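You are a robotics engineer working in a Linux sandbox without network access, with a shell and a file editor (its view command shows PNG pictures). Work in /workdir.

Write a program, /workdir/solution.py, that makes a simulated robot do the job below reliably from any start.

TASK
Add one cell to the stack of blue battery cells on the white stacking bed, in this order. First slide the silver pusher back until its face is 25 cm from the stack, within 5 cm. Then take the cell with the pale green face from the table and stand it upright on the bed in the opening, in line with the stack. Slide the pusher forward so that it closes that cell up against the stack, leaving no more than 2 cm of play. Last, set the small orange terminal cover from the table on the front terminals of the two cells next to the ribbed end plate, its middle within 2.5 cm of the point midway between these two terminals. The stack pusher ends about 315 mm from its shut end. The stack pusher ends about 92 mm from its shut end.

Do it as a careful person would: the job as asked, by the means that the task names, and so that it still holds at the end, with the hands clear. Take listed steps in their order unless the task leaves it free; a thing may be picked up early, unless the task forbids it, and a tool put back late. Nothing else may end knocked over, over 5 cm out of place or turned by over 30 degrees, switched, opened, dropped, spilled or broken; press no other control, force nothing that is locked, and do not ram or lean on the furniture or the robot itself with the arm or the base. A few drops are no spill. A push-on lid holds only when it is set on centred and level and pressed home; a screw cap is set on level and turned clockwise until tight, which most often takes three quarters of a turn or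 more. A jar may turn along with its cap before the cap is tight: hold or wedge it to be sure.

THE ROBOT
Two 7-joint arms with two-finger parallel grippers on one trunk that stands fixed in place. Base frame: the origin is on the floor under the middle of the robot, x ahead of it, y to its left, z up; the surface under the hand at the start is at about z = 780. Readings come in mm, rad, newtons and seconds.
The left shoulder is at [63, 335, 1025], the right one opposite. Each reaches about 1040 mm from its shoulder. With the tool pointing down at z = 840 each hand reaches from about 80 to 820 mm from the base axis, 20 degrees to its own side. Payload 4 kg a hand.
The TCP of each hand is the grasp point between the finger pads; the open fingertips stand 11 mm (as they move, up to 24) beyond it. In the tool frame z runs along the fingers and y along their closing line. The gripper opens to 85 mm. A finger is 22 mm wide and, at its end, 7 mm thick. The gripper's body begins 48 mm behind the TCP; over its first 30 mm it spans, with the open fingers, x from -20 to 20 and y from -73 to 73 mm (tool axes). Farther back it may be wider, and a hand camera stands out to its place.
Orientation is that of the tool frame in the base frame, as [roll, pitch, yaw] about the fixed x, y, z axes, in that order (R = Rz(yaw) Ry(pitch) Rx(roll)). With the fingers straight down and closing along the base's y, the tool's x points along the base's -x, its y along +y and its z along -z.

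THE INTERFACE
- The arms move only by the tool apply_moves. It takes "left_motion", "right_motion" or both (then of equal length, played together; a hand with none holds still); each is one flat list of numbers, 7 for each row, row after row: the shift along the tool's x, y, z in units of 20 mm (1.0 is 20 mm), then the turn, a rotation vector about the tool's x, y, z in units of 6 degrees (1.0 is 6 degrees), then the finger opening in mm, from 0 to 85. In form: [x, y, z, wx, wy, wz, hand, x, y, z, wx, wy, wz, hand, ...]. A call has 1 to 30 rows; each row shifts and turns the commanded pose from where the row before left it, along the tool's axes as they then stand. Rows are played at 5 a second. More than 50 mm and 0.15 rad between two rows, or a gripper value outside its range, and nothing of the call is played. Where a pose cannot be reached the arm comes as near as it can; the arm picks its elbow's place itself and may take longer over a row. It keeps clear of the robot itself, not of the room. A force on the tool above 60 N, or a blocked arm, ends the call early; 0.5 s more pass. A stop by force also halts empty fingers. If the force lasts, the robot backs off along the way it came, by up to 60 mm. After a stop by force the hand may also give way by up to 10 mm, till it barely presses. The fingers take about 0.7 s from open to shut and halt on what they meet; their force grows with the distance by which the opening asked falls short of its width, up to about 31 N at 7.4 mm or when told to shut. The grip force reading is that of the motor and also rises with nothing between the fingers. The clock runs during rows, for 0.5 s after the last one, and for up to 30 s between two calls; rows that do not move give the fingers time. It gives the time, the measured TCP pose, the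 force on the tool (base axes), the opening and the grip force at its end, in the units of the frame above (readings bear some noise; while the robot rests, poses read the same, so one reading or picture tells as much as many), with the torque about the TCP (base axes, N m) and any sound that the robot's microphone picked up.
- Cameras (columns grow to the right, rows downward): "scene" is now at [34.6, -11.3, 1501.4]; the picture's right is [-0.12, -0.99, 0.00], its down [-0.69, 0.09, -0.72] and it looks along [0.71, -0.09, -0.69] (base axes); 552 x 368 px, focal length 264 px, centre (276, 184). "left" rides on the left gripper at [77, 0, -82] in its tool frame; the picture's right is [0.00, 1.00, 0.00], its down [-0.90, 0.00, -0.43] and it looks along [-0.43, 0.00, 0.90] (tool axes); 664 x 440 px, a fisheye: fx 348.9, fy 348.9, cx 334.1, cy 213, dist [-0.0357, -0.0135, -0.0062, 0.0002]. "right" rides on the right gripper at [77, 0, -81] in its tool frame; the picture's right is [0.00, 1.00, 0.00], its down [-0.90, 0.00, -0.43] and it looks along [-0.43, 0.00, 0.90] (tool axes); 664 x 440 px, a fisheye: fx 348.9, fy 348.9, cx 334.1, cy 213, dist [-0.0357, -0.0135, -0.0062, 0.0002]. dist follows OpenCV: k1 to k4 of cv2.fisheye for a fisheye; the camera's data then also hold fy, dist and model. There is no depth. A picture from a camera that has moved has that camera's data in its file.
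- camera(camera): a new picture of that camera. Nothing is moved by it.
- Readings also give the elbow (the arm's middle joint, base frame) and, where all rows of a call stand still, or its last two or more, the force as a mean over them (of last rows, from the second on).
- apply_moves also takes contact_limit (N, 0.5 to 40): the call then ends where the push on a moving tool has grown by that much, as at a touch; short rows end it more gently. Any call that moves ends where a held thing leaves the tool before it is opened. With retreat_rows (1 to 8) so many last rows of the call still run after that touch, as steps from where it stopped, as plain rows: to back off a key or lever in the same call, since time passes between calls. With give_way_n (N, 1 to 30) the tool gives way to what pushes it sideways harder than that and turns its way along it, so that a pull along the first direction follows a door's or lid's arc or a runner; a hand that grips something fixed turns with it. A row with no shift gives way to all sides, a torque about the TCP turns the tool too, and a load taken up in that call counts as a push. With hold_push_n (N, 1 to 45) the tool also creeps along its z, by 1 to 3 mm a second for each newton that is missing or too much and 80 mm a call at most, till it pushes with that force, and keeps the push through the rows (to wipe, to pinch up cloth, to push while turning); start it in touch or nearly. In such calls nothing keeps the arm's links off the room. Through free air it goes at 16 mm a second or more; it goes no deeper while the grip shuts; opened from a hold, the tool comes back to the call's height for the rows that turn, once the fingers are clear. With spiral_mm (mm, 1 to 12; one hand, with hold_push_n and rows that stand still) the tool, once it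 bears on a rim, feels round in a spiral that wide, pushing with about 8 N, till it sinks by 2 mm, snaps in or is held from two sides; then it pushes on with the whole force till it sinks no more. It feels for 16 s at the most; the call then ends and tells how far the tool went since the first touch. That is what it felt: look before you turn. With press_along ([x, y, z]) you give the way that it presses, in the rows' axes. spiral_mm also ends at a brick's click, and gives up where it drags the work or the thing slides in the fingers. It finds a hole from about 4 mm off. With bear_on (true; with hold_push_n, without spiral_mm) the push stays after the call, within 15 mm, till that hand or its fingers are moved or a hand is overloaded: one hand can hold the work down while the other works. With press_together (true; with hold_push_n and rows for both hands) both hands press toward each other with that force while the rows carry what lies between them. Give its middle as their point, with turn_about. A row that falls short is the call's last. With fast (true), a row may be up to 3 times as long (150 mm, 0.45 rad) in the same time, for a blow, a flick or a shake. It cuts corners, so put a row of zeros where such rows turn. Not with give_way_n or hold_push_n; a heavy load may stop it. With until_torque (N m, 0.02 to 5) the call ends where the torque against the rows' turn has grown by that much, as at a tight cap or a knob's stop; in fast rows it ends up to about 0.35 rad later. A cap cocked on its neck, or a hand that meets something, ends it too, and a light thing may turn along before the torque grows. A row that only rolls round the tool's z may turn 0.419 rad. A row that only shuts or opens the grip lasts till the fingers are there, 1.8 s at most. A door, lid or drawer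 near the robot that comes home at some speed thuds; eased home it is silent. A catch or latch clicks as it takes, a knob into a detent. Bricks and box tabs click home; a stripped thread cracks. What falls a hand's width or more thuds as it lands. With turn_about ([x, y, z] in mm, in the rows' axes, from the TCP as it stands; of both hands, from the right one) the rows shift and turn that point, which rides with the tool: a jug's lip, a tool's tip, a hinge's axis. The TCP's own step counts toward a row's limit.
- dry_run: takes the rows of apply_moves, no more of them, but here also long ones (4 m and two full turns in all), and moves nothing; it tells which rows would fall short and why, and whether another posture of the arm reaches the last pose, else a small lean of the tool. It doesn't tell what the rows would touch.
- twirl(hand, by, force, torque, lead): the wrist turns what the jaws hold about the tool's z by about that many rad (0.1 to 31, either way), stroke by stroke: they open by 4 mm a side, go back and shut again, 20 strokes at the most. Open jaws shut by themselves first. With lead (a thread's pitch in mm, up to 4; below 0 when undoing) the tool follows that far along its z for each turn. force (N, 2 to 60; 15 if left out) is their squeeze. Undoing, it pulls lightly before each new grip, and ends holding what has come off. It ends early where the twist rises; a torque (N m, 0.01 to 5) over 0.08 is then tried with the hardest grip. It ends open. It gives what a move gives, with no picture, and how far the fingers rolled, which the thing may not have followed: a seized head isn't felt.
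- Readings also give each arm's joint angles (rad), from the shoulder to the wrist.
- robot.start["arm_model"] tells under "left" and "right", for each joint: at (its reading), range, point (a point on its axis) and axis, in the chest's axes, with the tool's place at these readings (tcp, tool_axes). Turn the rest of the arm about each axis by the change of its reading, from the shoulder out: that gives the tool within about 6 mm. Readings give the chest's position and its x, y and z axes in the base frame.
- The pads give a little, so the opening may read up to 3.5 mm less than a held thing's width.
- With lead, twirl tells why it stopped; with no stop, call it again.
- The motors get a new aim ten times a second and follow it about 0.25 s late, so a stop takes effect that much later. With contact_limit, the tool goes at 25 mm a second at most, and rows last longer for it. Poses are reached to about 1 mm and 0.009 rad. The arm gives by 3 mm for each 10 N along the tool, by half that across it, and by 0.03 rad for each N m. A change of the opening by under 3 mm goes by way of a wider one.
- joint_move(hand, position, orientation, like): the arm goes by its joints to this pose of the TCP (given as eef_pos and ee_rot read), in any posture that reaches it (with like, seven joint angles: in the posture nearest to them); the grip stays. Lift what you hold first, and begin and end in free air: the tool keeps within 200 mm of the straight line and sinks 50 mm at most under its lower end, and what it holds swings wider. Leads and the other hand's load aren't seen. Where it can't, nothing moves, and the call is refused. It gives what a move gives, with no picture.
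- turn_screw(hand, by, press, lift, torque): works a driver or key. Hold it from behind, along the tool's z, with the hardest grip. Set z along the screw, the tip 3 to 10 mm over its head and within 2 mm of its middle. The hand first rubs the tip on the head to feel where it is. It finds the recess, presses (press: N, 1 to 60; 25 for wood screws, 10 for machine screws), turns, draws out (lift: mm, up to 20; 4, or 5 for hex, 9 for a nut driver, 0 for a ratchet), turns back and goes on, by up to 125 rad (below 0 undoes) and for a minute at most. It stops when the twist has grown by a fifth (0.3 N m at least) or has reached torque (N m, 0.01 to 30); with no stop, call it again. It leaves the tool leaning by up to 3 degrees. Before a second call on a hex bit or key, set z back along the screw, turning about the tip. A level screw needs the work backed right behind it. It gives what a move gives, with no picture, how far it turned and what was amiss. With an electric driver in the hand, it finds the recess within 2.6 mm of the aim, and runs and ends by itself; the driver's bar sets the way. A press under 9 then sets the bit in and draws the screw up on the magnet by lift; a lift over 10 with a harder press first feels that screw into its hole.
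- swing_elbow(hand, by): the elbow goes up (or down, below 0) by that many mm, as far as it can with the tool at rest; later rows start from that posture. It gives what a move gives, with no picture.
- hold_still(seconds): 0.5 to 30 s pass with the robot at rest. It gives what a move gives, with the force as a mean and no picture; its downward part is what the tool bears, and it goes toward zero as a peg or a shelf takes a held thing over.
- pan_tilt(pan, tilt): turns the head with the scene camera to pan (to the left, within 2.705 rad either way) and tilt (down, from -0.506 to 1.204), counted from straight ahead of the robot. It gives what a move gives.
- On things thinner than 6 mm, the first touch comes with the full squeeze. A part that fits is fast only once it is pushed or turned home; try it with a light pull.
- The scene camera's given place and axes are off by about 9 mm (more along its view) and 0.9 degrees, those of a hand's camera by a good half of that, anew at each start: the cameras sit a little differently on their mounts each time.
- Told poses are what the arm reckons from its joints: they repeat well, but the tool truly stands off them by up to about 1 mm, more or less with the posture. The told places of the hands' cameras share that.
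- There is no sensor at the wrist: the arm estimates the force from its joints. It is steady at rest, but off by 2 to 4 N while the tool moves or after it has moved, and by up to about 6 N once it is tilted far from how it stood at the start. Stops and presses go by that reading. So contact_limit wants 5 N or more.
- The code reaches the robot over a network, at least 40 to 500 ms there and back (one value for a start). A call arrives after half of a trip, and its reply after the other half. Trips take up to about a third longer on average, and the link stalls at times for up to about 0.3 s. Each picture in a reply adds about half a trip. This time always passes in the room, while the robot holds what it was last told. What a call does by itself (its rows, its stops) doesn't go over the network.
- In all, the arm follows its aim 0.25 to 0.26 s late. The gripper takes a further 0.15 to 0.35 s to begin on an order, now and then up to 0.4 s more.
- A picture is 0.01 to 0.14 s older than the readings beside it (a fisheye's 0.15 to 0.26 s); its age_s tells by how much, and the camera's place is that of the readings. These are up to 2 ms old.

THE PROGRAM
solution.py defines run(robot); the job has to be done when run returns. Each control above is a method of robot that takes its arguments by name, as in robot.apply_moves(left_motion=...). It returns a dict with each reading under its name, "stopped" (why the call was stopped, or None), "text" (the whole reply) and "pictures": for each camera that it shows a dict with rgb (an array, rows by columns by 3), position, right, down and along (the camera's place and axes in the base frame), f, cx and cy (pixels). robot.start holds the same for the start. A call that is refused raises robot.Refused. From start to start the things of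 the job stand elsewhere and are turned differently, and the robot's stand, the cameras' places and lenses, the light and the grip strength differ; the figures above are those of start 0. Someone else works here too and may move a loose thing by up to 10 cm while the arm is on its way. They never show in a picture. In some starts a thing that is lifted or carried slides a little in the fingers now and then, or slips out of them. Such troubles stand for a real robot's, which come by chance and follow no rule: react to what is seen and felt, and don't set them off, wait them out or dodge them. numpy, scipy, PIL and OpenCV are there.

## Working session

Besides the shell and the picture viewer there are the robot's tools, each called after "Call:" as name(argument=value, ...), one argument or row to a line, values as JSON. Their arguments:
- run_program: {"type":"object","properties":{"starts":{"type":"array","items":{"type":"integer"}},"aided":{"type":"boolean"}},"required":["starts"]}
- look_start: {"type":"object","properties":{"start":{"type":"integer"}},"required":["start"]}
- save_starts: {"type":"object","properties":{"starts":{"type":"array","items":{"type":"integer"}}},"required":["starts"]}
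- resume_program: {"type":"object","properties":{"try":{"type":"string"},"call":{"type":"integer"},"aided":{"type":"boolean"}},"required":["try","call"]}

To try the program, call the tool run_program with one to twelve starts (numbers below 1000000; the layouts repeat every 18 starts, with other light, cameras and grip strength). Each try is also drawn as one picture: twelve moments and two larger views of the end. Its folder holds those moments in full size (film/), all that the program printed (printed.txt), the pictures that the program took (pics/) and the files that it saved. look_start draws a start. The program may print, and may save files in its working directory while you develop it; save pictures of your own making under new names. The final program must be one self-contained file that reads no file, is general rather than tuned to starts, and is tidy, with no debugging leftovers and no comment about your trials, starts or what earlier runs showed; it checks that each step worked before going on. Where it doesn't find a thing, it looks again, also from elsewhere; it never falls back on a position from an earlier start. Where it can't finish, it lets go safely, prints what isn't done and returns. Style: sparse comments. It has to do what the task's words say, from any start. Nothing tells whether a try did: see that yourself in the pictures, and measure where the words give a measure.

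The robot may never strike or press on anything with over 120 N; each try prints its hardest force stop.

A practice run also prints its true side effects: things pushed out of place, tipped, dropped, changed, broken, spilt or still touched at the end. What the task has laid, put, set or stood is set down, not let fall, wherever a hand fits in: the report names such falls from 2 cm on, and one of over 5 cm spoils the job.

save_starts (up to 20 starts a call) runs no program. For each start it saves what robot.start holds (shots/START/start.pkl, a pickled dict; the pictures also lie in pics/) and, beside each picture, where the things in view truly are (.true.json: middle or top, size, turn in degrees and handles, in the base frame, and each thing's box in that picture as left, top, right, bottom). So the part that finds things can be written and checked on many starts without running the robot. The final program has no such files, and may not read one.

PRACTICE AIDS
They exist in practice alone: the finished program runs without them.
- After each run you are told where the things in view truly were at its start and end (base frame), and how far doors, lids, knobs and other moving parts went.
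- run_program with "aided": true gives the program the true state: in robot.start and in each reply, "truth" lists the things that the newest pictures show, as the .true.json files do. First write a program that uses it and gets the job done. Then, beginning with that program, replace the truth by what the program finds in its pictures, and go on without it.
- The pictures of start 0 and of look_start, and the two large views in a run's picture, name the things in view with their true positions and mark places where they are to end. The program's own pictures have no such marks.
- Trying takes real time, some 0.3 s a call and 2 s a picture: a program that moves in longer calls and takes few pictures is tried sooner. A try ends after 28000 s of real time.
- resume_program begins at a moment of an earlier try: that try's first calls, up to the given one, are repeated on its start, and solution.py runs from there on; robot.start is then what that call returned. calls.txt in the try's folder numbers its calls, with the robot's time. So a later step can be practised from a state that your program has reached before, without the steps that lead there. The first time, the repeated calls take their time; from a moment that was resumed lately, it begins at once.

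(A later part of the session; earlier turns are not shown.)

View /workdir/pics/m0.png

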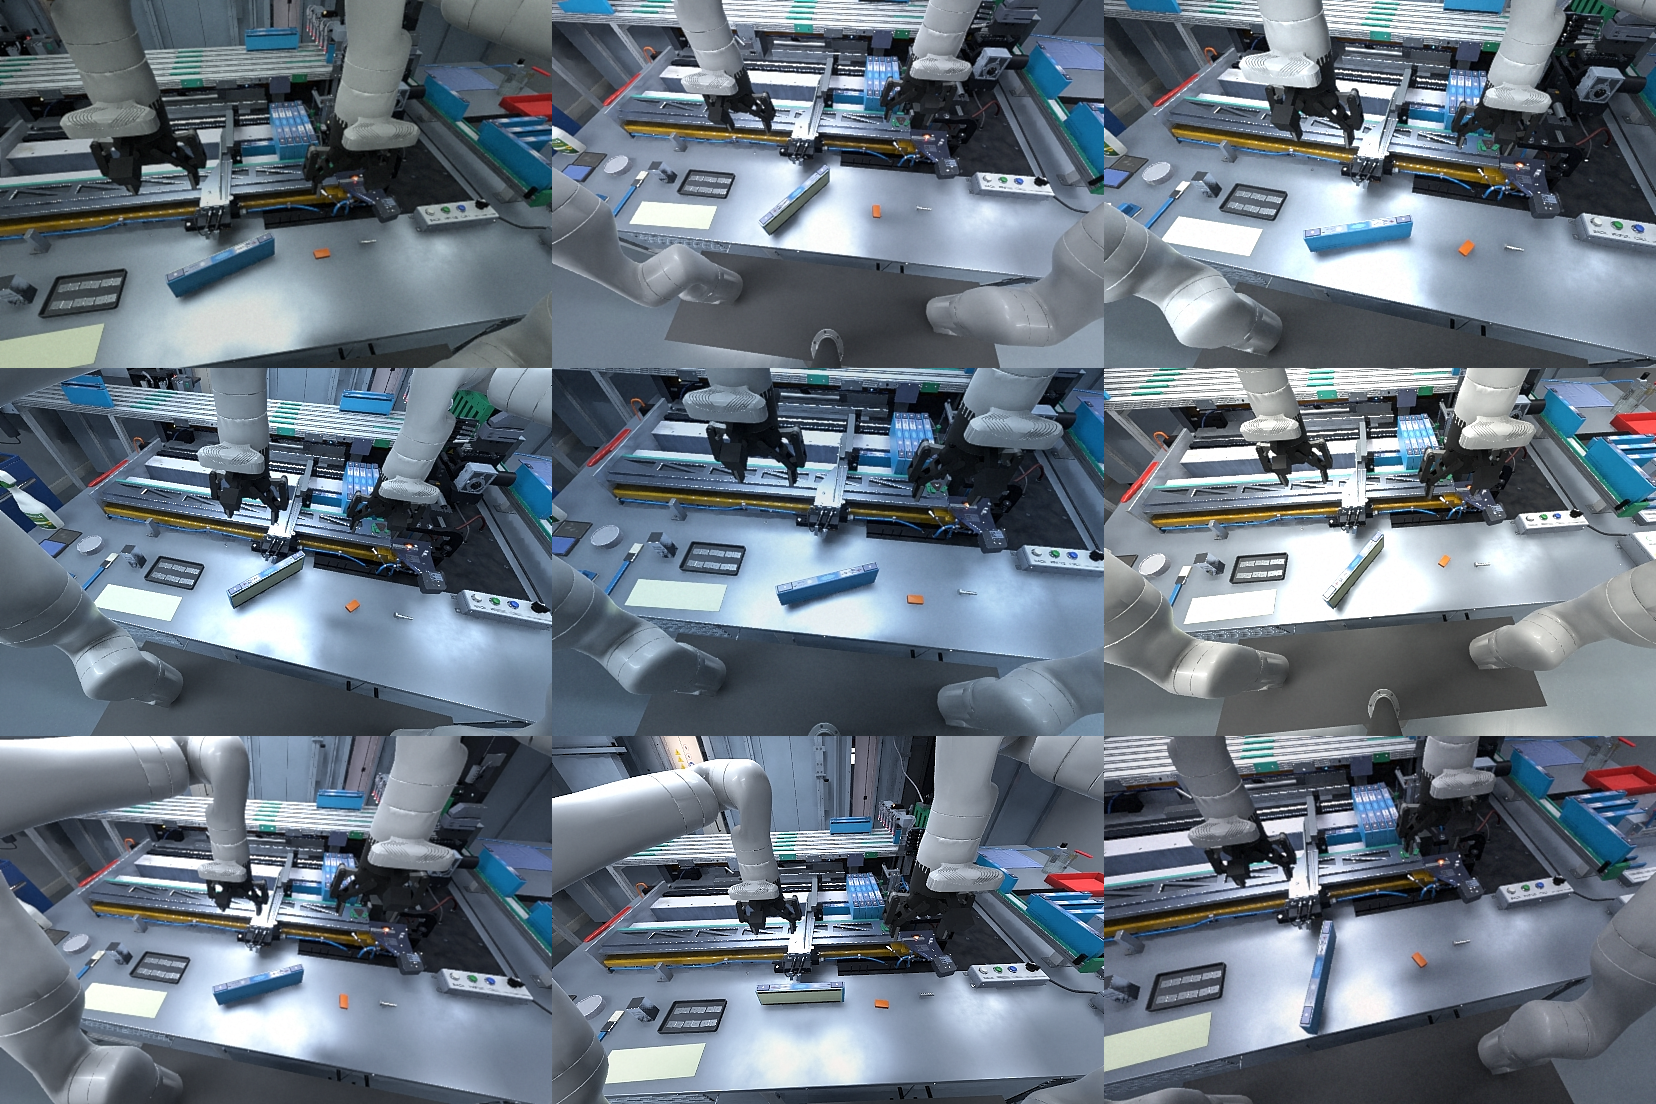

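View /workdir/pics/z0.png

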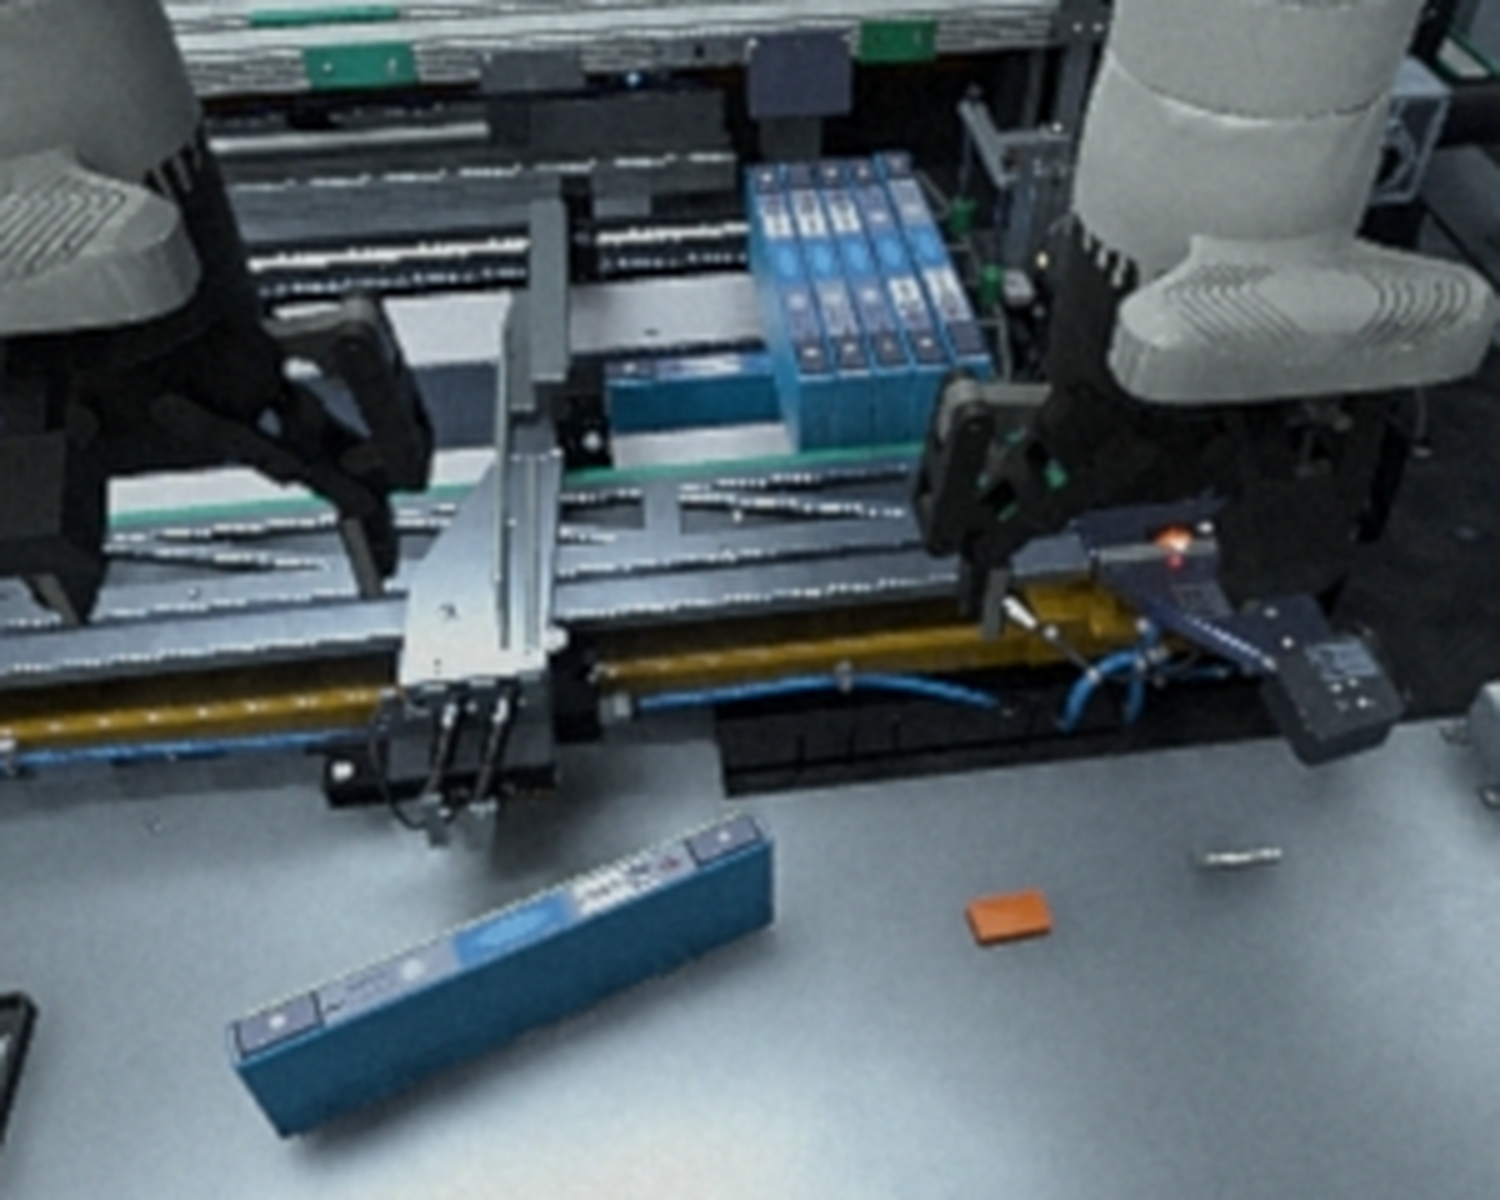

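```bash
mkdir -p /workdir/dev; cd /workdir/dev; cat > lib0.py <<'E'
import numpy as np
from scipy.spatial.transform import Rotation as Rot


def tool_axes(heading, tilt, flip=False):
    """Tool leaning by tilt (deg) toward heading (deg); flip puts the camera on the far side."""
    R = np.diag([1.0, -1.0, -1.0]) if flip else np.diag([-1.0, 1.0, -1.0])
    return Rot.from_euler("yz", [-tilt, heading], degrees=True).as_matrix() @ R


class Bot:
    def __init__(self, robot):
        self.robot = robot
        self.r = robot.start
        self.grip = {h: min(85.0, self.r[h + "_grip_width"]) for h in ("left", "right")}

    def pose(self, h):
        return np.array(self.r[h + "_eef_pos"], float), Rot.from_euler("xyz", self.r[h + "_ee_rot"]).as_matrix()

    def rows(self, h, ways, step=40.0, turn=0.13, grip=None):
        p, R = self.pose(h)
        g = self.grip[h] if grip is None else grip
        out = []
        for q, Q in ways:
            q = np.array(q, float)
            Q = R if Q is None else Q
            w = Rot.from_matrix(R.T @ Q).as_rotvec()
            n = max(1, int(np.ceil(max(np.linalg.norm(q - p) / step, np.linalg.norm(w) / turn))))
            d = (q - p) / n
            for _ in range(n):
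                out.append([*(R.T @ d / 20), *(np.degrees(w / n) / 6), g])
                R = R @ Rot.from_rotvec(w / n).as_matrix()
            p = q
        return out

    def play(self, h, rows, **kw):
        for i in range(0, len(rows), 30):
            self.r = self.robot.apply_moves(**{h + "_motion": [float(v) for r in rows[i:i + 30] for v in r]}, **kw)
            if self.r["stopped"]:
                print("stopped", self.r["stopped"])
                break
        self.grip[h] = rows[-1][6]
        return self.r

    def go(self, h, q, Q=None, step=40.0, turn=0.13, grip=None, **kw):
        r = self.play(h, self.rows(h, [(q, Q)], step, turn, grip), **kw)
        p, R = self.pose(h)
        print(h, "go", np.round(q, 1), "->", p, "rot err", 0 if Q is None else np.degrees(Rot.from_matrix(R.T @ Q).magnitude()).round(1),
              "F", r[h + "_ft_force"], "q", r[h + "_joint angles"], "w", r[h + "_grip_width"], "t", r["clock"])
        return r
E
cat > e1.py <<'E'

def run(robot):
    b = Bot(robot)
    r = b.go("right", [330, -330, 1200])
    print(r["text"]); print(r.keys(), r["pictures"].keys())
    b.go("left", [330, 400, 1200])
    r = robot.pan_tilt(pan=0.0, tilt=0.7); print(r["pictures"].keys())
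    r = robot.camera(camera="scene"); print(r["text"])
    b.go("right", [450, -200, 1150], tool_axes(90, 0))
    b.go("right", [550, -200, 1150], tool_axes(0, 20, True))
    for q, hd, t in [([700, -200, 1150], 0, 35), ([800, -180, 1100], 0, 40), ([880, -100, 1080], 0, 55), ([800, 0, 1100], 0, 50), ([700, 60, 1080], 0, 35), ([700,-60,1080],45,50), ([650,-60,1050],0,70)]:
        b.go("right", q, tool_axes(hd, t, True))
        robot.camera(camera="right")
    b.go("right", [450, -330, 1200], tool_axes(0, 20, True))
    b.go("left", [450, 250, 1150], tool_axes(90, 0))
    b.go("left", [550, 250, 1150], tool_axes(0, 20, True))
    for q, hd, t in [([750, 200, 1100], -30, 50), ([800, 100, 1100], -10, 50), ([650, 100, 1080], 0, 25)]:
        b.go("left", q, tool_axes(hd, t, True))
        robot.camera(camera="left")
E
cat lib0.py e1.py > ../solution.py
```

```text
(no output)
```

Call:
run_program(
  starts=[0],
  aided=true,
)

```text
start 0: the program ran to its end; ended at 30 s after 29 calls; force stops 0; side effects: none; picture: runs/002_start0/film.png
truly, at the start (base frame, mm): stack pusher middle [738.0, 81.0, 899.0], slid to -80.0 (shut 90.0, open -500.0); green-faced battery cell middle [414.0, 89.0, 827.0], turned 109.0 degrees; stacking bed middle [891.0, 307.0, 872.0], turned -90.0 degrees; terminal cover middle [431.0, -199.0, 786.0], turned 94.0 degrees; first two front terminals top [776.0, -221.0, 973.0], turned -90.0 degrees; bolt middle [452.0, -350.0, 789.0], turned -90.0 degrees
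truly, at the end (base frame, mm): stack pusher middle [738.0, 81.0, 899.0], slid to -80.0 (shut 90.0, open -500.0); green-faced battery cell middle [414.0, 89.0, 827.0], turned 109.0 degrees; stacking bed middle [891.0, 307.0, 872.0], turned -90.0 degrees; terminal cover middle [431.0, -199.0, 786.0], turned 94.0 degrees; first two front terminals top [776.0, -221.0, 973.0], turned -90.0 degrees; battery cell middle [900.0, -126.0, 922.0], turned 180.0 degrees; bolt middle [452.0, -350.0, 789.0], turned -90.0 degrees; battery cell middle [900.0, -153.0, 922.0], turned 180.0 degrees; battery cell middle [901.0, -180.0, 922.0], turned 180.0 degrees; battery cell middle [900.0, -123.0, 831.0], turned -90.0 degrees; battery cell middle [900.0, -207.0, 922.0], turned 0.0 degrees; battery cell middle [901.0, -235.0, 926.0], turned 0.0 degrees
truly, parts that move: stack pusher slides from 90 (shut) to -500 (open) mm: -80 at the start, -80 to -80 on the way, -80 at the end; hold-down clamp slides from 0 (shut) to 10 (open) mm: -0 at the start, -0 to -0 on the way, -0 at the end
ition', 'chest axes', 'head pan, tilt', 'truth', 'pictures']) dict_keys([])
left go [ 330  400 1200] -> [ 330.   400.4 1199.8] rot err 0 F [-1.8, 0.3, -0.1] q [1.187, -0.272, 1.059, 1.456, 0.241, 1.817, 3.06] w 85.2 t 5.1
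dict_keys([])
taken
right go [ 450 -200 1150] -> [ 412.1 -238.4 1163.5] rot err 27.8 F [-0.7, 1.3, 0.1] q [2.522, -0.799, 1.077, 1.379, 0.792, 2.051, 3.061] w 85.2 t 9.3
right go [ 550 -200 1150] -> [ 412.  -238.8 1162.7] rot err 119.0 F [-0.7, 1.4, 0.5] q [2.52, -0.799, 1.079, 1.382, 0.792, 2.049, 3.06] w 85.2 t 10.1
right go [ 700 -200 1150] -> [ 411.8 -237.6 1161.5] rot err 120.6 F [-0.9, 1.7, 0.0] q [2.519, -0.799, 1.072, 1.393, 0.798, 2.042, 3.061] w 85.2 t 10.8
right go [ 800 -180 1100] -> [ 413.5 -237.8 1160.5] rot err 121.0 F [0.0, 1.2, -0.7] q [2.522, -0.803, 1.073, 1.391, 0.801, 2.042, 3.072] w 85.2 t 11.7
right go [ 880 -100 1080] -> [ 414.  -236.9 1159.7] rot err 124.3 F [0.1, 1.9, 0.0] q [2.536, -0.81, 1.065, 1.398, 0.819, 2.051, 3.056] w 85.2 t 12.5
right go [ 800    0 1100] -> [ 415.5 -234.6 1158.5] rot err 122.6 F [0.6, 1.7, -0.3] q [2.543, -0.813, 1.068, 1.396, 0.822, 2.051, 3.061] w 85.2 t 13.3
right go [ 700   60 1080] -> [ 416.5 -233.8 1157.6] rot err 118.9 F [-0.4, 1.0, -0.7] q [2.543, -0.813, 1.065, 1.405, 0.829, 2.044, 3.065] w 85.2 t 14.2
right go [ 700  -60 1080] -> [ 416.9 -231.7 1156.8] rot err 161.4 F [-0.9, 1.7, -1.4] q [2.553, -0.822, 1.052, 1.41, 0.843, 2.049, 3.06] w 85.2 t 15.0
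right go [ 650  -60 1050] -> [ 418.  -229.9 1154.7] rot err 126.4 F [-0.5, 1.0, -1.0] q [2.56, -0.822, 1.056, 1.419, 0.852, 2.044, 3.061] w 85.2 t 15.8
right go [ 450 -330 1200] -> [ 417.9 -229.9 1153.8] rot err 115.0 F [-0.3, 1.6, -0.9] q [2.56, -0.824, 1.054, 1.422, 0.853, 2.044, 3.067] w 85.2 t 16.7
left go [ 450  250 1150] -> [ 449.9  250.2 1149.2] rot err 0.1 F [-2.0, 2.6, -0.8] q [1.063, 0.353, 1.299, 1.326, -0.34, 1.71, 1.742] w 85.2 t 19.8
left go [ 550  250 1150] -> [ 549.5  249.6 1150.4] rot err 0.3 F [-2.2, 0.9, 1.0] q [1.164, 0.583, 1.749, 1.414, -0.752, 1.484, 0.456] w 85.2 t 23.3
left go [ 750  200 1100] -> [ 750.1  200.2 1099.1] rot err 0.4 F [-2.0, -0.1, 1.4] q [0.675, 0.661, 1.161, 1.464, -1.454, 1.054, 1.325] w 85.2 t 25.8
left go [ 800  100 1100] -> [ 800.1   99.9 1100.7] rot err 0.2 F [-0.7, 0.5, 0.2] q [0.948, 0.892, 1.384, 1.244, -1.309, 0.86, 0.579] w 85.2 t 27.2
left go [ 650  100 1080] -> [ 649.8  101.1 1079. ] rot err 0.4 F [-2.0, 0.6, 0.0] q [1.105, 0.846, 1.543, 1.223, -0.953, 1.346, 0.188] w 85.2 t 29.4
```

```bash
cd /workdir/runs/002_start0; ls . pics film; head -c 2500 printed.txt; cat calls.txt | cut -c1-200 | head -8
```

```text
.:
calls.txt
film
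film.png
pics
printed.txt
solution.py

film:
00_0s.png
01_5s.png
02_5s.png
03_6s.png
04_12s.png
05_12s.png
06_17s.png
07_17s.png
08_23s.png
09_29s.png
10_29s.png
11_30s.png

pics:
000_left.json
000_left.png
000_right.json
000_right.png
000_scene.json
000_scene.png
005_scene.json
005_scene.png
009_right.json
009_right.png
012_right.json
012_right.png
014_right.json
014_right.png
016_right.json
016_right.png
018_right.json
018_right.png
020_right.json
020_right.png
022_right.json
022_right.png
029_left.json
029_left.png
031_left.json
031_left.png
034_left.json
034_left.png
right go [ 330 -330 1200] -> [ 329.5 -329.9 1199.8] rot err 0 F [0.4, 1.1, -1.0] q [0.613, -0.124, 0.52, 1.466, 0.059, 1.782, 3.06] w 85.2 t 2.1
clock: 2.1
left_eef_pos: [351.6, 132.9, 1208.6]
left_ee_rot: [-3.142, 0.0, 3.14]
left_ft_force: [-0.7, 2.2, -0.3]
left_wrist_torque: [-0.32, -0.13, 0.06]
left_grip_width: 85.2
left_grasp_force: 0.0
left_joint angles: [0.578, 0.112, -0.016, 1.218, 0.002, 1.812, 2.55]
left_elbow: [101.9, 309.0, 1442.9]
right_eef_pos: [329.5, -329.9, 1199.8]
right_ee_rot: [3.138, 0.0, -3.14]
right_ft_force: [0.4, 1.1, -1.0]
right_wrist_torque: [-0.21, 0.12, 0.11]
right_grip_width: 85.2
right_grasp_force: 0.0
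right_joint angles: [0.613, -0.124, 0.52, 1.466, 0.059, 1.782, 3.06]
right_elbow: [24.1, -363.3, 1443.1]
right joints allow a turn about the tool's z of: [6.109, 0.0]
chest position: [0.1, 0.2, 1024.9]
chest axes: [[1.0, 0.0, 0.0], [0.0, 1.0, 0.0], [0.0, 0.0, 1.0]]
head pan, tilt: [-0.124, 0.768]
dict_keys(['stopped', 'text', 'clock', 'left_eef_pos', 'left_ee_rot', 'left_ft_force', 'left_wrist_torque', 'left_grip_width', 'left_grasp_force', 'left_joint angles', 'left_elbow', 'right_eef_pos', 'right_ee_rot', 'right_ft_force', 'right_wrist_torque', 'right_grip_width', 'right_grasp_force', 'right_joint angles', 'right_elbow', "right joints allow a turn about the tool's z of", 'chest position', 'chest axes', 'head pan, tilt', 'truth', 'pictures']) dict_keys([])
left go [ 330  400 1200] -> [ 330.   400.4 1199.8] rot err 0 F [-1.8, 0.3, -0.1] q [1.187, -0.272, 1.059, 1.456, 0.241, 1.817, 3.06] w 85.2 t 5.1
dict_keys([])
taken
right go [ 450 -200 1150] -> [ 412.1 -238.4 1163.5] rot err 27.8 F [-0.7, 1.3, 0.1] q [2.522, -0.799, 1.077, 1.379, 0.792, 2.051, 3.061] w 85.2 t 9.3
right go [ 550 -200 1150] -> [ 412.  -238.8 1162.7] rot err 119.0 F [-0.7, 1.4, 0.5] q [2.52, -0.799, 1.079, 1.382, 0.792, 2.049, 3.06] w 85.2 t 10.1
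right go [ 700 -200 1150] -> [ 411.8 -237.6 1161.5] rot err 120.6 F [-0.9, 1.7, 0.0] q [2.519, -0.799, 1.072, 1.393, 0.798, 2.042, 3.061] w 85.2 t 10.8
right go [ 800 -180 1100] -> [ 413.5 -237.8 1160.5] rot err 121.0 F [0.0, 1.2, -0.7] q [2.522, -0.803, 1.073, 1.391, 0.801, 2.042, 3.072] w 85.2 t 11.7
right go [ 880 -100 1080] -> [ 414.  -236.9 1159.7] rot err 124.3 F [0.1, 1.9, 0.0] q [2.536, -0.81, 1.065, 1.398, 0.819, 2.051, 3.056] w 85.2 t 12.5
right go [ 800    0 1100] -> [ 415.5 -234.6 1158.5] rot err 122.6 F [0.6, 1.7, -0.3] q [2.543, -0.813, 1.068, 1.396, 0.822, 2.051, 3.061] w 85.2 t 13.3
right go [ 700   60 11 2.1 s apply_moves
2 5.1 s apply_moves
3 6.2 s pan_tilt
4 6.3 s camera
5 9.3 s apply_moves
6 10.1 s apply_moves
7 10.8 s apply_moves
8 10.9 s camera
```

View /workdir/runs/002_start0/film.png

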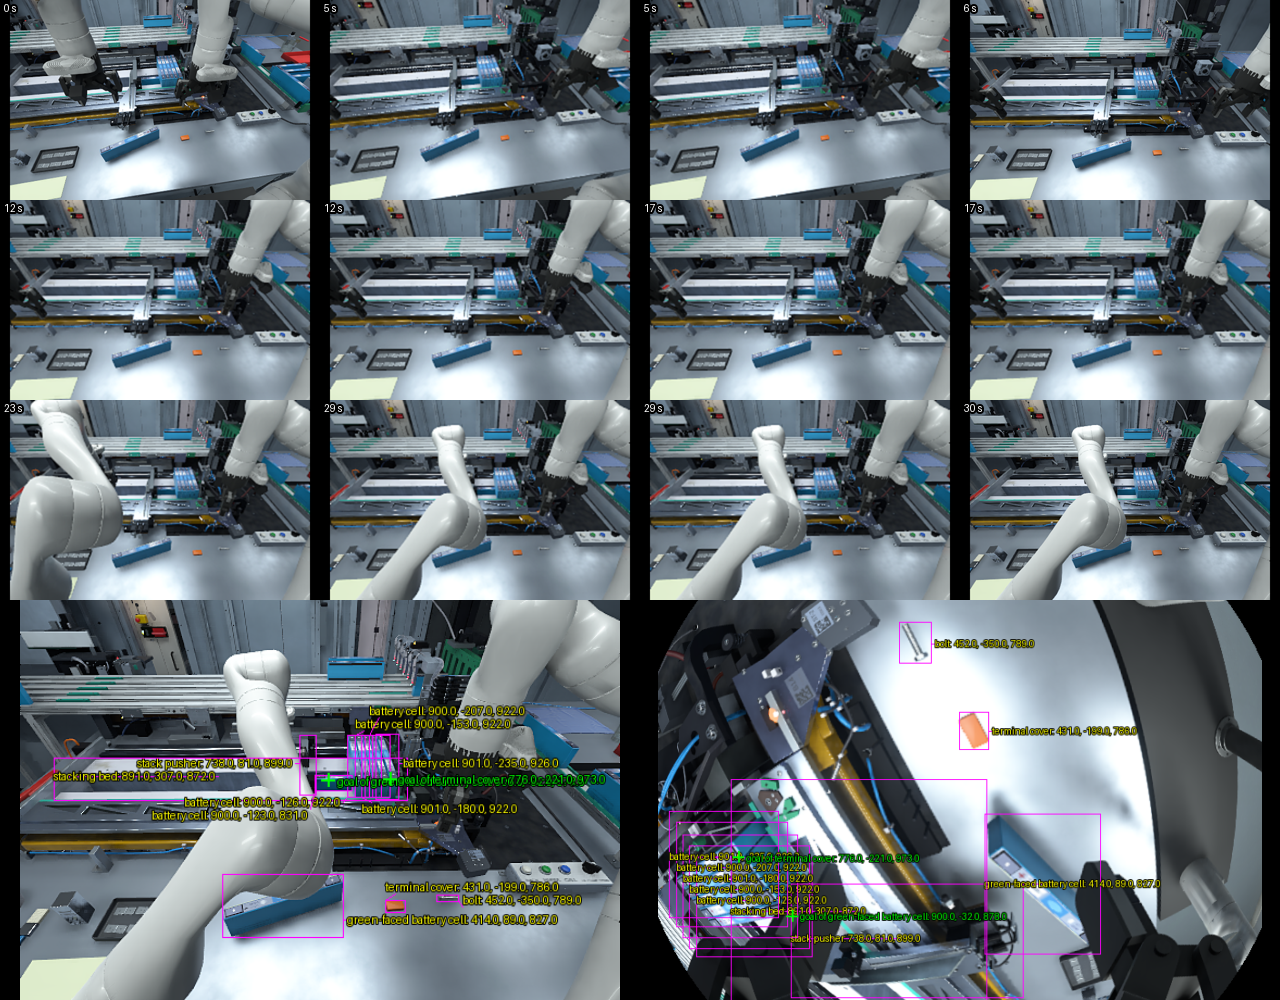

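```bash
cd /workdir; cat > dev/mont.py <<'E'
import sys
from PIL import Image
out, cols, scale, *fs = sys.argv[1:]
cols=int(cols); scale=float(scale)
ims=[Image.open(f).convert('RGB') for f in fs]
w=int(max(i.width for i in ims)*scale); h=int(max(i.height for i in ims)*scale)
W=Image.new('RGB',(w*cols,h*((len(ims)+cols-1)//cols)))
for k,i in enumerate(ims): W.paste(i.resize((int(i.width*scale),int(i.height*scale)),Image.LANCZOS),(w*(k%cols),h*(k//cols)))
W.save(out)
E
P=runs/002_start0/pics; python3 dev/mont.py pics/a.png 2 1.4 $P/005_scene.png $P/029_left.png $P/031_left.png $P/034_left.png
```

```text
(no output)
```

View /workdir/pics/a.png

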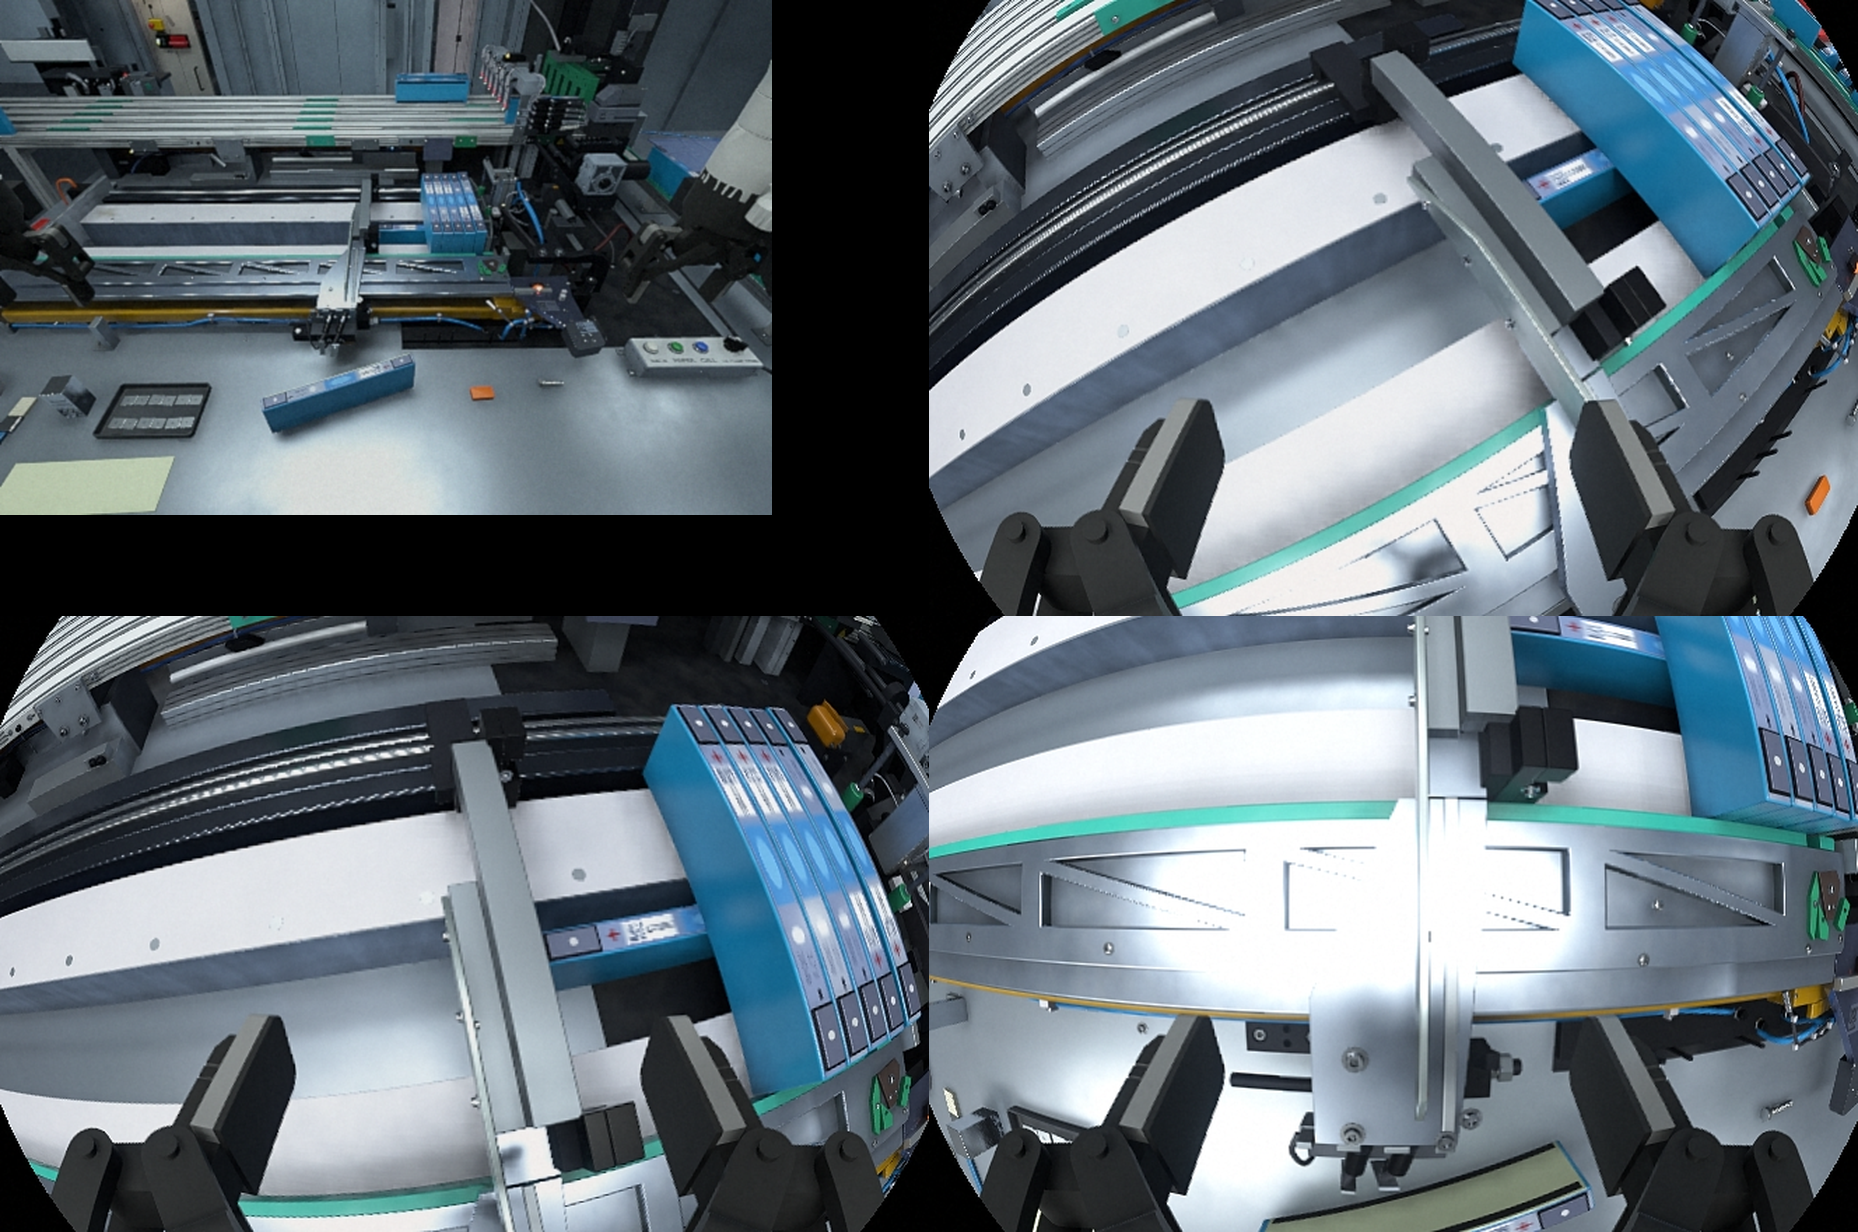

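```bash
cd /workdir/dev; cat > kin.py <<'E'
import numpy as np
from scipy.spatial.transform import Rotation as Rot


def spin(axis, angle):
    x, y, z = axis
    K = np.array([[0, -z, y], [z, 0, -x], [-y, x, 0]])
    return np.eye(3) + np.sin(angle) * K + (1 - np.cos(angle)) * K @ K


class Arm:
    """Kinematics of one arm in the base frame."""

    def __init__(self, start, hand):
        m = start["arm_model"][hand]
        chest = np.array(start["chest position"], float)
        self.at = np.array(m["at"])
        self.low, self.high = np.array(m["range"]).T
        self.points = np.array(m["point"]) + chest
        self.axes = np.array(m["axis"]) / np.linalg.norm(m["axis"], axis=1)[:, None]
        self.tcp = np.array(m["tcp"]) + chest
        self.tool = Rot.from_matrix(np.array(m["tool_axes"]).T).as_matrix()
        self.side = 1 if hand == "left" else -1

    def forward(self, q):
        R, t = np.eye(3), np.zeros(3)
        points, axes = np.empty((7, 3)), np.empty((7, 3))
        for i in range(7):
            points[i], axes[i] = R @ self.points[i] + t, R @ self.axes[i]
            R = R @ spin(self.axes[i], q[i] - self.at[i])
            t = points[i] - R @ self.points[i]
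        return R @ self.tcp + t, R @ self.tool, points, axes

    def solve(self, p, R, q, rounds=60):
        """Joint angles near q that reach the pose with the elbow high, or None."""
        q = np.array(q, float)
        for k in range(rounds):
            tcp, tool, points, axes = self.forward(q)
            err = np.r_[(p - tcp) / 300, Rot.from_matrix(R @ tool.T).as_rotvec()]
            J = np.vstack([np.cross(axes, tcp - points).T / 300, axes.T])
            inv = J.T @ np.linalg.inv(J @ J.T + 1e-3 * np.eye(6))
            pull = np.zeros(7)
            if k < rounds - 12:
                pull[:3] = np.cross(axes[:3], points[3] - points[:3]) @ [0, 0.3 * self.side, 1] / 1500
                pull += 0.5 * (np.maximum(self.low + 0.4 - q, 0) - np.maximum(q - self.high + 0.4, 0))
            dq = inv @ err + pull - inv @ (J @ pull)
            q = np.clip(q + dq * min(1, 0.4 / (np.abs(dq).max() + 1e-9)), self.low, self.high)
        return q if np.linalg.norm(err) < 0.005 else None

    def margin(self, q):
        return min((q - self.low).min(), (self.high - q).min())
E
cat > t1.py <<'E'
import pickle,time,numpy as np
from kin import *
from lib0 import tool_axes
np.set_printoptions(precision=2,suppress=True,linewidth=200)
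d=pickle.load(open('../shots/0/start.pkl','rb'))
A={h:Arm(d,h) for h in('left','right')}
p,R,_,_=A['left'].forward([0.948, 0.892, 1.384, 1.244, -1.309, 0.86, 0.579]);print(p,np.abs(R-tool_axes(-10,50,True)).max())
def best(h,p,R):
    a=A[h];out=[]
    for q7 in(-2,0,2):
      for q5,q6 in ((0,1.2),(1.5,1),(-1.5,1)):
        q=a.solve(np.array(p,float),R,[0.5 if h=='left' else 0.3,0.6,0,1.2,q5,q6,q7])
        if q is not None: out.append((a.margin(q),q,a.forward(q)[2][3]))
    return max(out,key=lambda o:o[0]) if out else None
for h in A:
  for p in [(900,-110,965),(900,-60,965),(900,0,965),(950,0,965),(950,60,965),(950,0,1020)]:
    for t in (45,50,55,60):
        print(h,p,t,best(h,p,tool_axes(0,t,True)))
E
time python3 t1.py
```

```text
[ 800.33   99.9  1100.73] 0.002903760802287326
left (900, -110, 965) 45 None
left (900, -110, 965) 50 None
left (900, -110, 965) 55 None
left (900, -110, 965) 60 (np.float64(0.27045651739227605), array([ 0.75,  1.33,  0.78,  0.31, -0.04,  0.74, -0.86]), array([ 364.55,   55.4 , 1119.11]))
left (900, -60, 965) 45 None
left (900, -60, 965) 50 (np.float64(0.18513824419748326), array([ 0.63,  1.29,  0.59,  0.22, -0.08,  0.92, -0.65]), array([ 391.75,   97.01, 1137.58]))
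left (900, -60, 965) 55 (np.float64(0.46179837828694376), array([ 0.68,  1.2 ,  0.44,  0.5 ,  0.23,  0.68, -0.81]), array([ 370.82,   88.18, 1172.98]))
left (900, -60, 965) 60 (np.float64(0.6187431718351836), array([ 0.75,  1.19,  0.56,  0.65,  0.25,  0.51, -0.93]), array([ 351.39,   68.78, 1179.39]))
left (900, 0, 965) 45 (np.float64(0.37517981555477004), array([ 0.58,  1.19,  0.52,  0.41, -0.13,  0.88, -0.5 ]), array([ 391.27,  121.79, 1179.65]))
left (900, 0, 965) 50 (np.float64(0.589092323846818), array([ 0.57,  1.11,  0.28,  0.62,  0.26,  0.66, -0.69]), array([ 380.24,  129.71, 1210.26]))
left (900, 0, 965) 55 (np.float64(0.7409671749921364), array([ 0.64,  1.08,  0.4 ,  0.78,  0.29,  0.49, -0.8 ]), array([ 362.91,  112.1 , 1219.28]))
left (900, 0, 965) 60 (np.float64(0.8589650629083911), array([ 0.75,  1.1 ,  0.64,  0.89,  0.12,  0.33, -0.8 ]), array([ 341.34,   78.28, 1210.67]))
left (950, 0, 965) 45 None
left (950, 0, 965) 50 None
left (950, 0, 965) 55 (np.float64(0.2892667720765163), array([ 0.55,  1.28,  0.52,  0.32, -0.01,  0.72, -0.61]), array([ 407.85,  124.78, 1142.92]))
left (950, 0, 965) 60 (np.float64(0.5048667554003899), array([ 0.61,  1.23,  0.53,  0.54,  0.13,  0.51, -0.75]), array([ 390.35,  109.2 , 1163.31]))
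left (950, 60, 965) 45 None
left (950, 60, 965) 50 (np.float64(0.3840498500641695), array([ 0.45,  1.2 ,  0.32,  0.42,  0.07,  0.73, -0.49]), array([ 416.63,  164.75, 1175.09]))
left (950, 60, 965) 55 (np.float64(0.5903864064720947), array([ 0.49,  1.14,  0.34,  0.63,  0.18,  0.52, -0.61]), array([ 401.54,  154.46, 1196.9 ]))
left (950, 60, 965) 60 (np.float64(0.7336071778224643), array([ 0.58,  1.14,  0.53,  0.77,  0.06,  0.34, -0.63]), array([ 385.03,  126.92, 1198.56]))
left (950, 0, 1020) 45 None
left (950, 0, 1020) 50 None
left (950, 0, 1020) 55 None
left (950, 0, 1020) 60 (np.float64(0.3914032121319051), array([ 0.58,  1.19,  0.5 ,  0.43,  0.11,  0.63, -0.67]), array([ 392.08,  121.77, 1177.87]))
right (900, -110, 965) 45 (np.float64(0.7771371939388237), array([ 0.43,  1.  ,  0.26,  0.81,  0.08,  0.6 , -0.42]), array([ 384.56, -188.49, 1252.66]))
right (900, -110, 965) 50 (np.float64(0.9163717008379078), array([ 0.45,  0.96,  0.26,  0.95,  0.21,  0.43, -0.55]), array([ 374.25, -184.18, 1264.11]))
right (900, -110, 965) 55 (np.float64(1.0348162979930349), array([ 0.56,  0.97,  0.47,  1.07, -0.02,  0.25, -0.45]), array([ 358.13, -149.87, 1261.4 ]))
right (900, -110, 965) 60 (np.float64(1.1312760813064497), array([ 0.66,  1.  ,  0.65,  1.17, -0.54,  0.11, -0.05]), array([ 345.65, -117.26, 1249.48]))
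right (900, -60, 965) 45 (np.float64(0.6403911763608853), array([ 0.49,  1.06,  0.3 ,  0.68,  0.08,  0.7 , -0.49]), array([ 386.65, -160.32, 1229.27]))
right (900, -60, 965) 50 (np.float64(0.7960876802446442), array([ 0.5 ,  1.02,  0.24,  0.83,  0.3 ,  0.52, -0.66]), array([ 376.88, -162.03, 1245.41]))
right (900, -60, 965) 55 (np.float64(0.9240398129703181), array([ 0.6 ,  1.01,  0.44,  0.96,  0.17,  0.35, -0.67]), array([ 358.34, -131.59, 1246.02]))
right (900, -60, 965) 60 (np.float64(1.0277707546737058), array([ 0.72,  1.05,  0.69,  1.06, -0.19,  0.19, -0.47]), array([ 339.81,  -92.52, 1231.32]))
right (900, 0, 965) 45 (np.float64(0.377096197931882), array([ 0.57,  1.18,  0.48,  0.41, -0.09,  0.87, -0.51]), array([ 392.12, -123.75, 1181.23]))
right (900, 0, 965) 50 (np.float64(0.5903539982269997), array([ 0.57,  1.11,  0.26,  0.63,  0.3 ,  0.67, -0.71]), array([ 381.37, -131.79, 1211.16]))
right (900, 0, 965) 55 (np.float64(0.7420857024053864), array([ 0.63,  1.08,  0.38,  0.78,  0.32,  0.49, -0.82]), array([ 363.91, -113.86, 1220.33]))
right (900, 0, 965) 60 (np.float64(0.8601028546582195), array([ 0.74,  1.1 ,  0.62,  0.9 ,  0.14,  0.33, -0.82]), array([ 341.97,  -79.29, 1211.82]))
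right (950, 0, 965) 45 None
right (950, 0, 965) 50 None
right (950, 0, 965) 55 (np.float64(0.3020502803779537), array([ 0.6 ,  1.3 ,  0.88,  0.34,  2.72, -0.73,  2.62]), array([ 401.25, -107.66, 1131.86]))
right (950, 0, 965) 60 (np.float64(0.5066716321750157), array([ 0.6 ,  1.22,  0.51,  0.54,  0.17,  0.51, -0.76]), array([ 391.11, -110.66, 1164.7 ]))
right (950, 60, 965) 45 None
right (950, 60, 965) 50 None
right (950, 60, 965) 55 None
right (950, 60, 965) 60 None
right (950, 0, 1020) 45 None
right (950, 0, 1020) 50 None
right (950, 0, 1020) 55 None
right (950, 0, 1020) 60 (np.float64(0.39362360574184246), array([ 0.57,  1.19,  0.46,  0.43,  0.15,  0.63, -0.68]), array([ 392.78, -123.32, 1179.26]))
real	0m6.247s
user	0m6.311s
sys	0m0.043s
```

```bash
cd /workdir/dev; cat > e2.py <<'E'

def posture(a, p, R):
    out=[]
    for q7 in(-2,0,2):
      for q5,q6 in ((0,1.2),(1.5,1),(-1.5,1)):
        q=a.solve(np.array(p,float),R,[0.4,0.6,0,1.2,q5,q6,q7])
        if q is not None: out.append((min(a.margin(q),0.35)+a.forward(q)[2][3][2]/1000-0.05*abs(q[4]),q))
    return max(out,key=lambda o:o[0])[1] if out else None

def run(robot):
    b = Bot(robot)
    A={h:Arm(robot.start,h) for h in('left','right')}
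    def jump(h,p,R):
        q=posture(A[h],p,R)
        if q is None:
            print('no ik',h,p); return
        try:
            b.r=robot.joint_move(hand=h,position=[float(v) for v in p],orientation=[float(v) for v in Rot.from_matrix(R).as_euler('xyz')],like=[float(v) for v in q])
            print(h,p,b.r[h+'_eef_pos'],np.round(q,2),b.r[h+'_joint angles'],b.r['clock'],b.r['stopped'])
        except robot.Refused as e:
            print('refused',e)
    jump('left',[400,400,1150],tool_axes(0,20,True))
    jump('right',[500,-250,1150],tool_axes(0,20,True))
    for q, hd, t in [([700, -180, 1120], 0, 30), ([800, -180, 1080], 0, 40), ([880, -150, 1060], 0, 50),([880, -50, 1060], 0, 55), ([800, -50, 1060], 0, 45), ([720, -80, 1040], 60, 60), ([640,-40,1030],80,50), ([620,-30,950],0,80)]:
        jump("right", q, tool_axes(hd, t, True))
        robot.camera(camera="right")
    b.go('right',[560,-100,1100])
    jump('right',[400,-350,1150],tool_axes(0,20,True))
    for q, hd, t in [([700, 220, 1030], -70, 60), ([680, 90, 1060], 0, 30), ([800, 60, 1080], 0, 45)]:
        jump("left", q, tool_axes(hd, t, True))
        robot.camera(camera="left")
E
cat lib0.py kin.py e2.py > ../solution.py
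```

```text
(no output)
```

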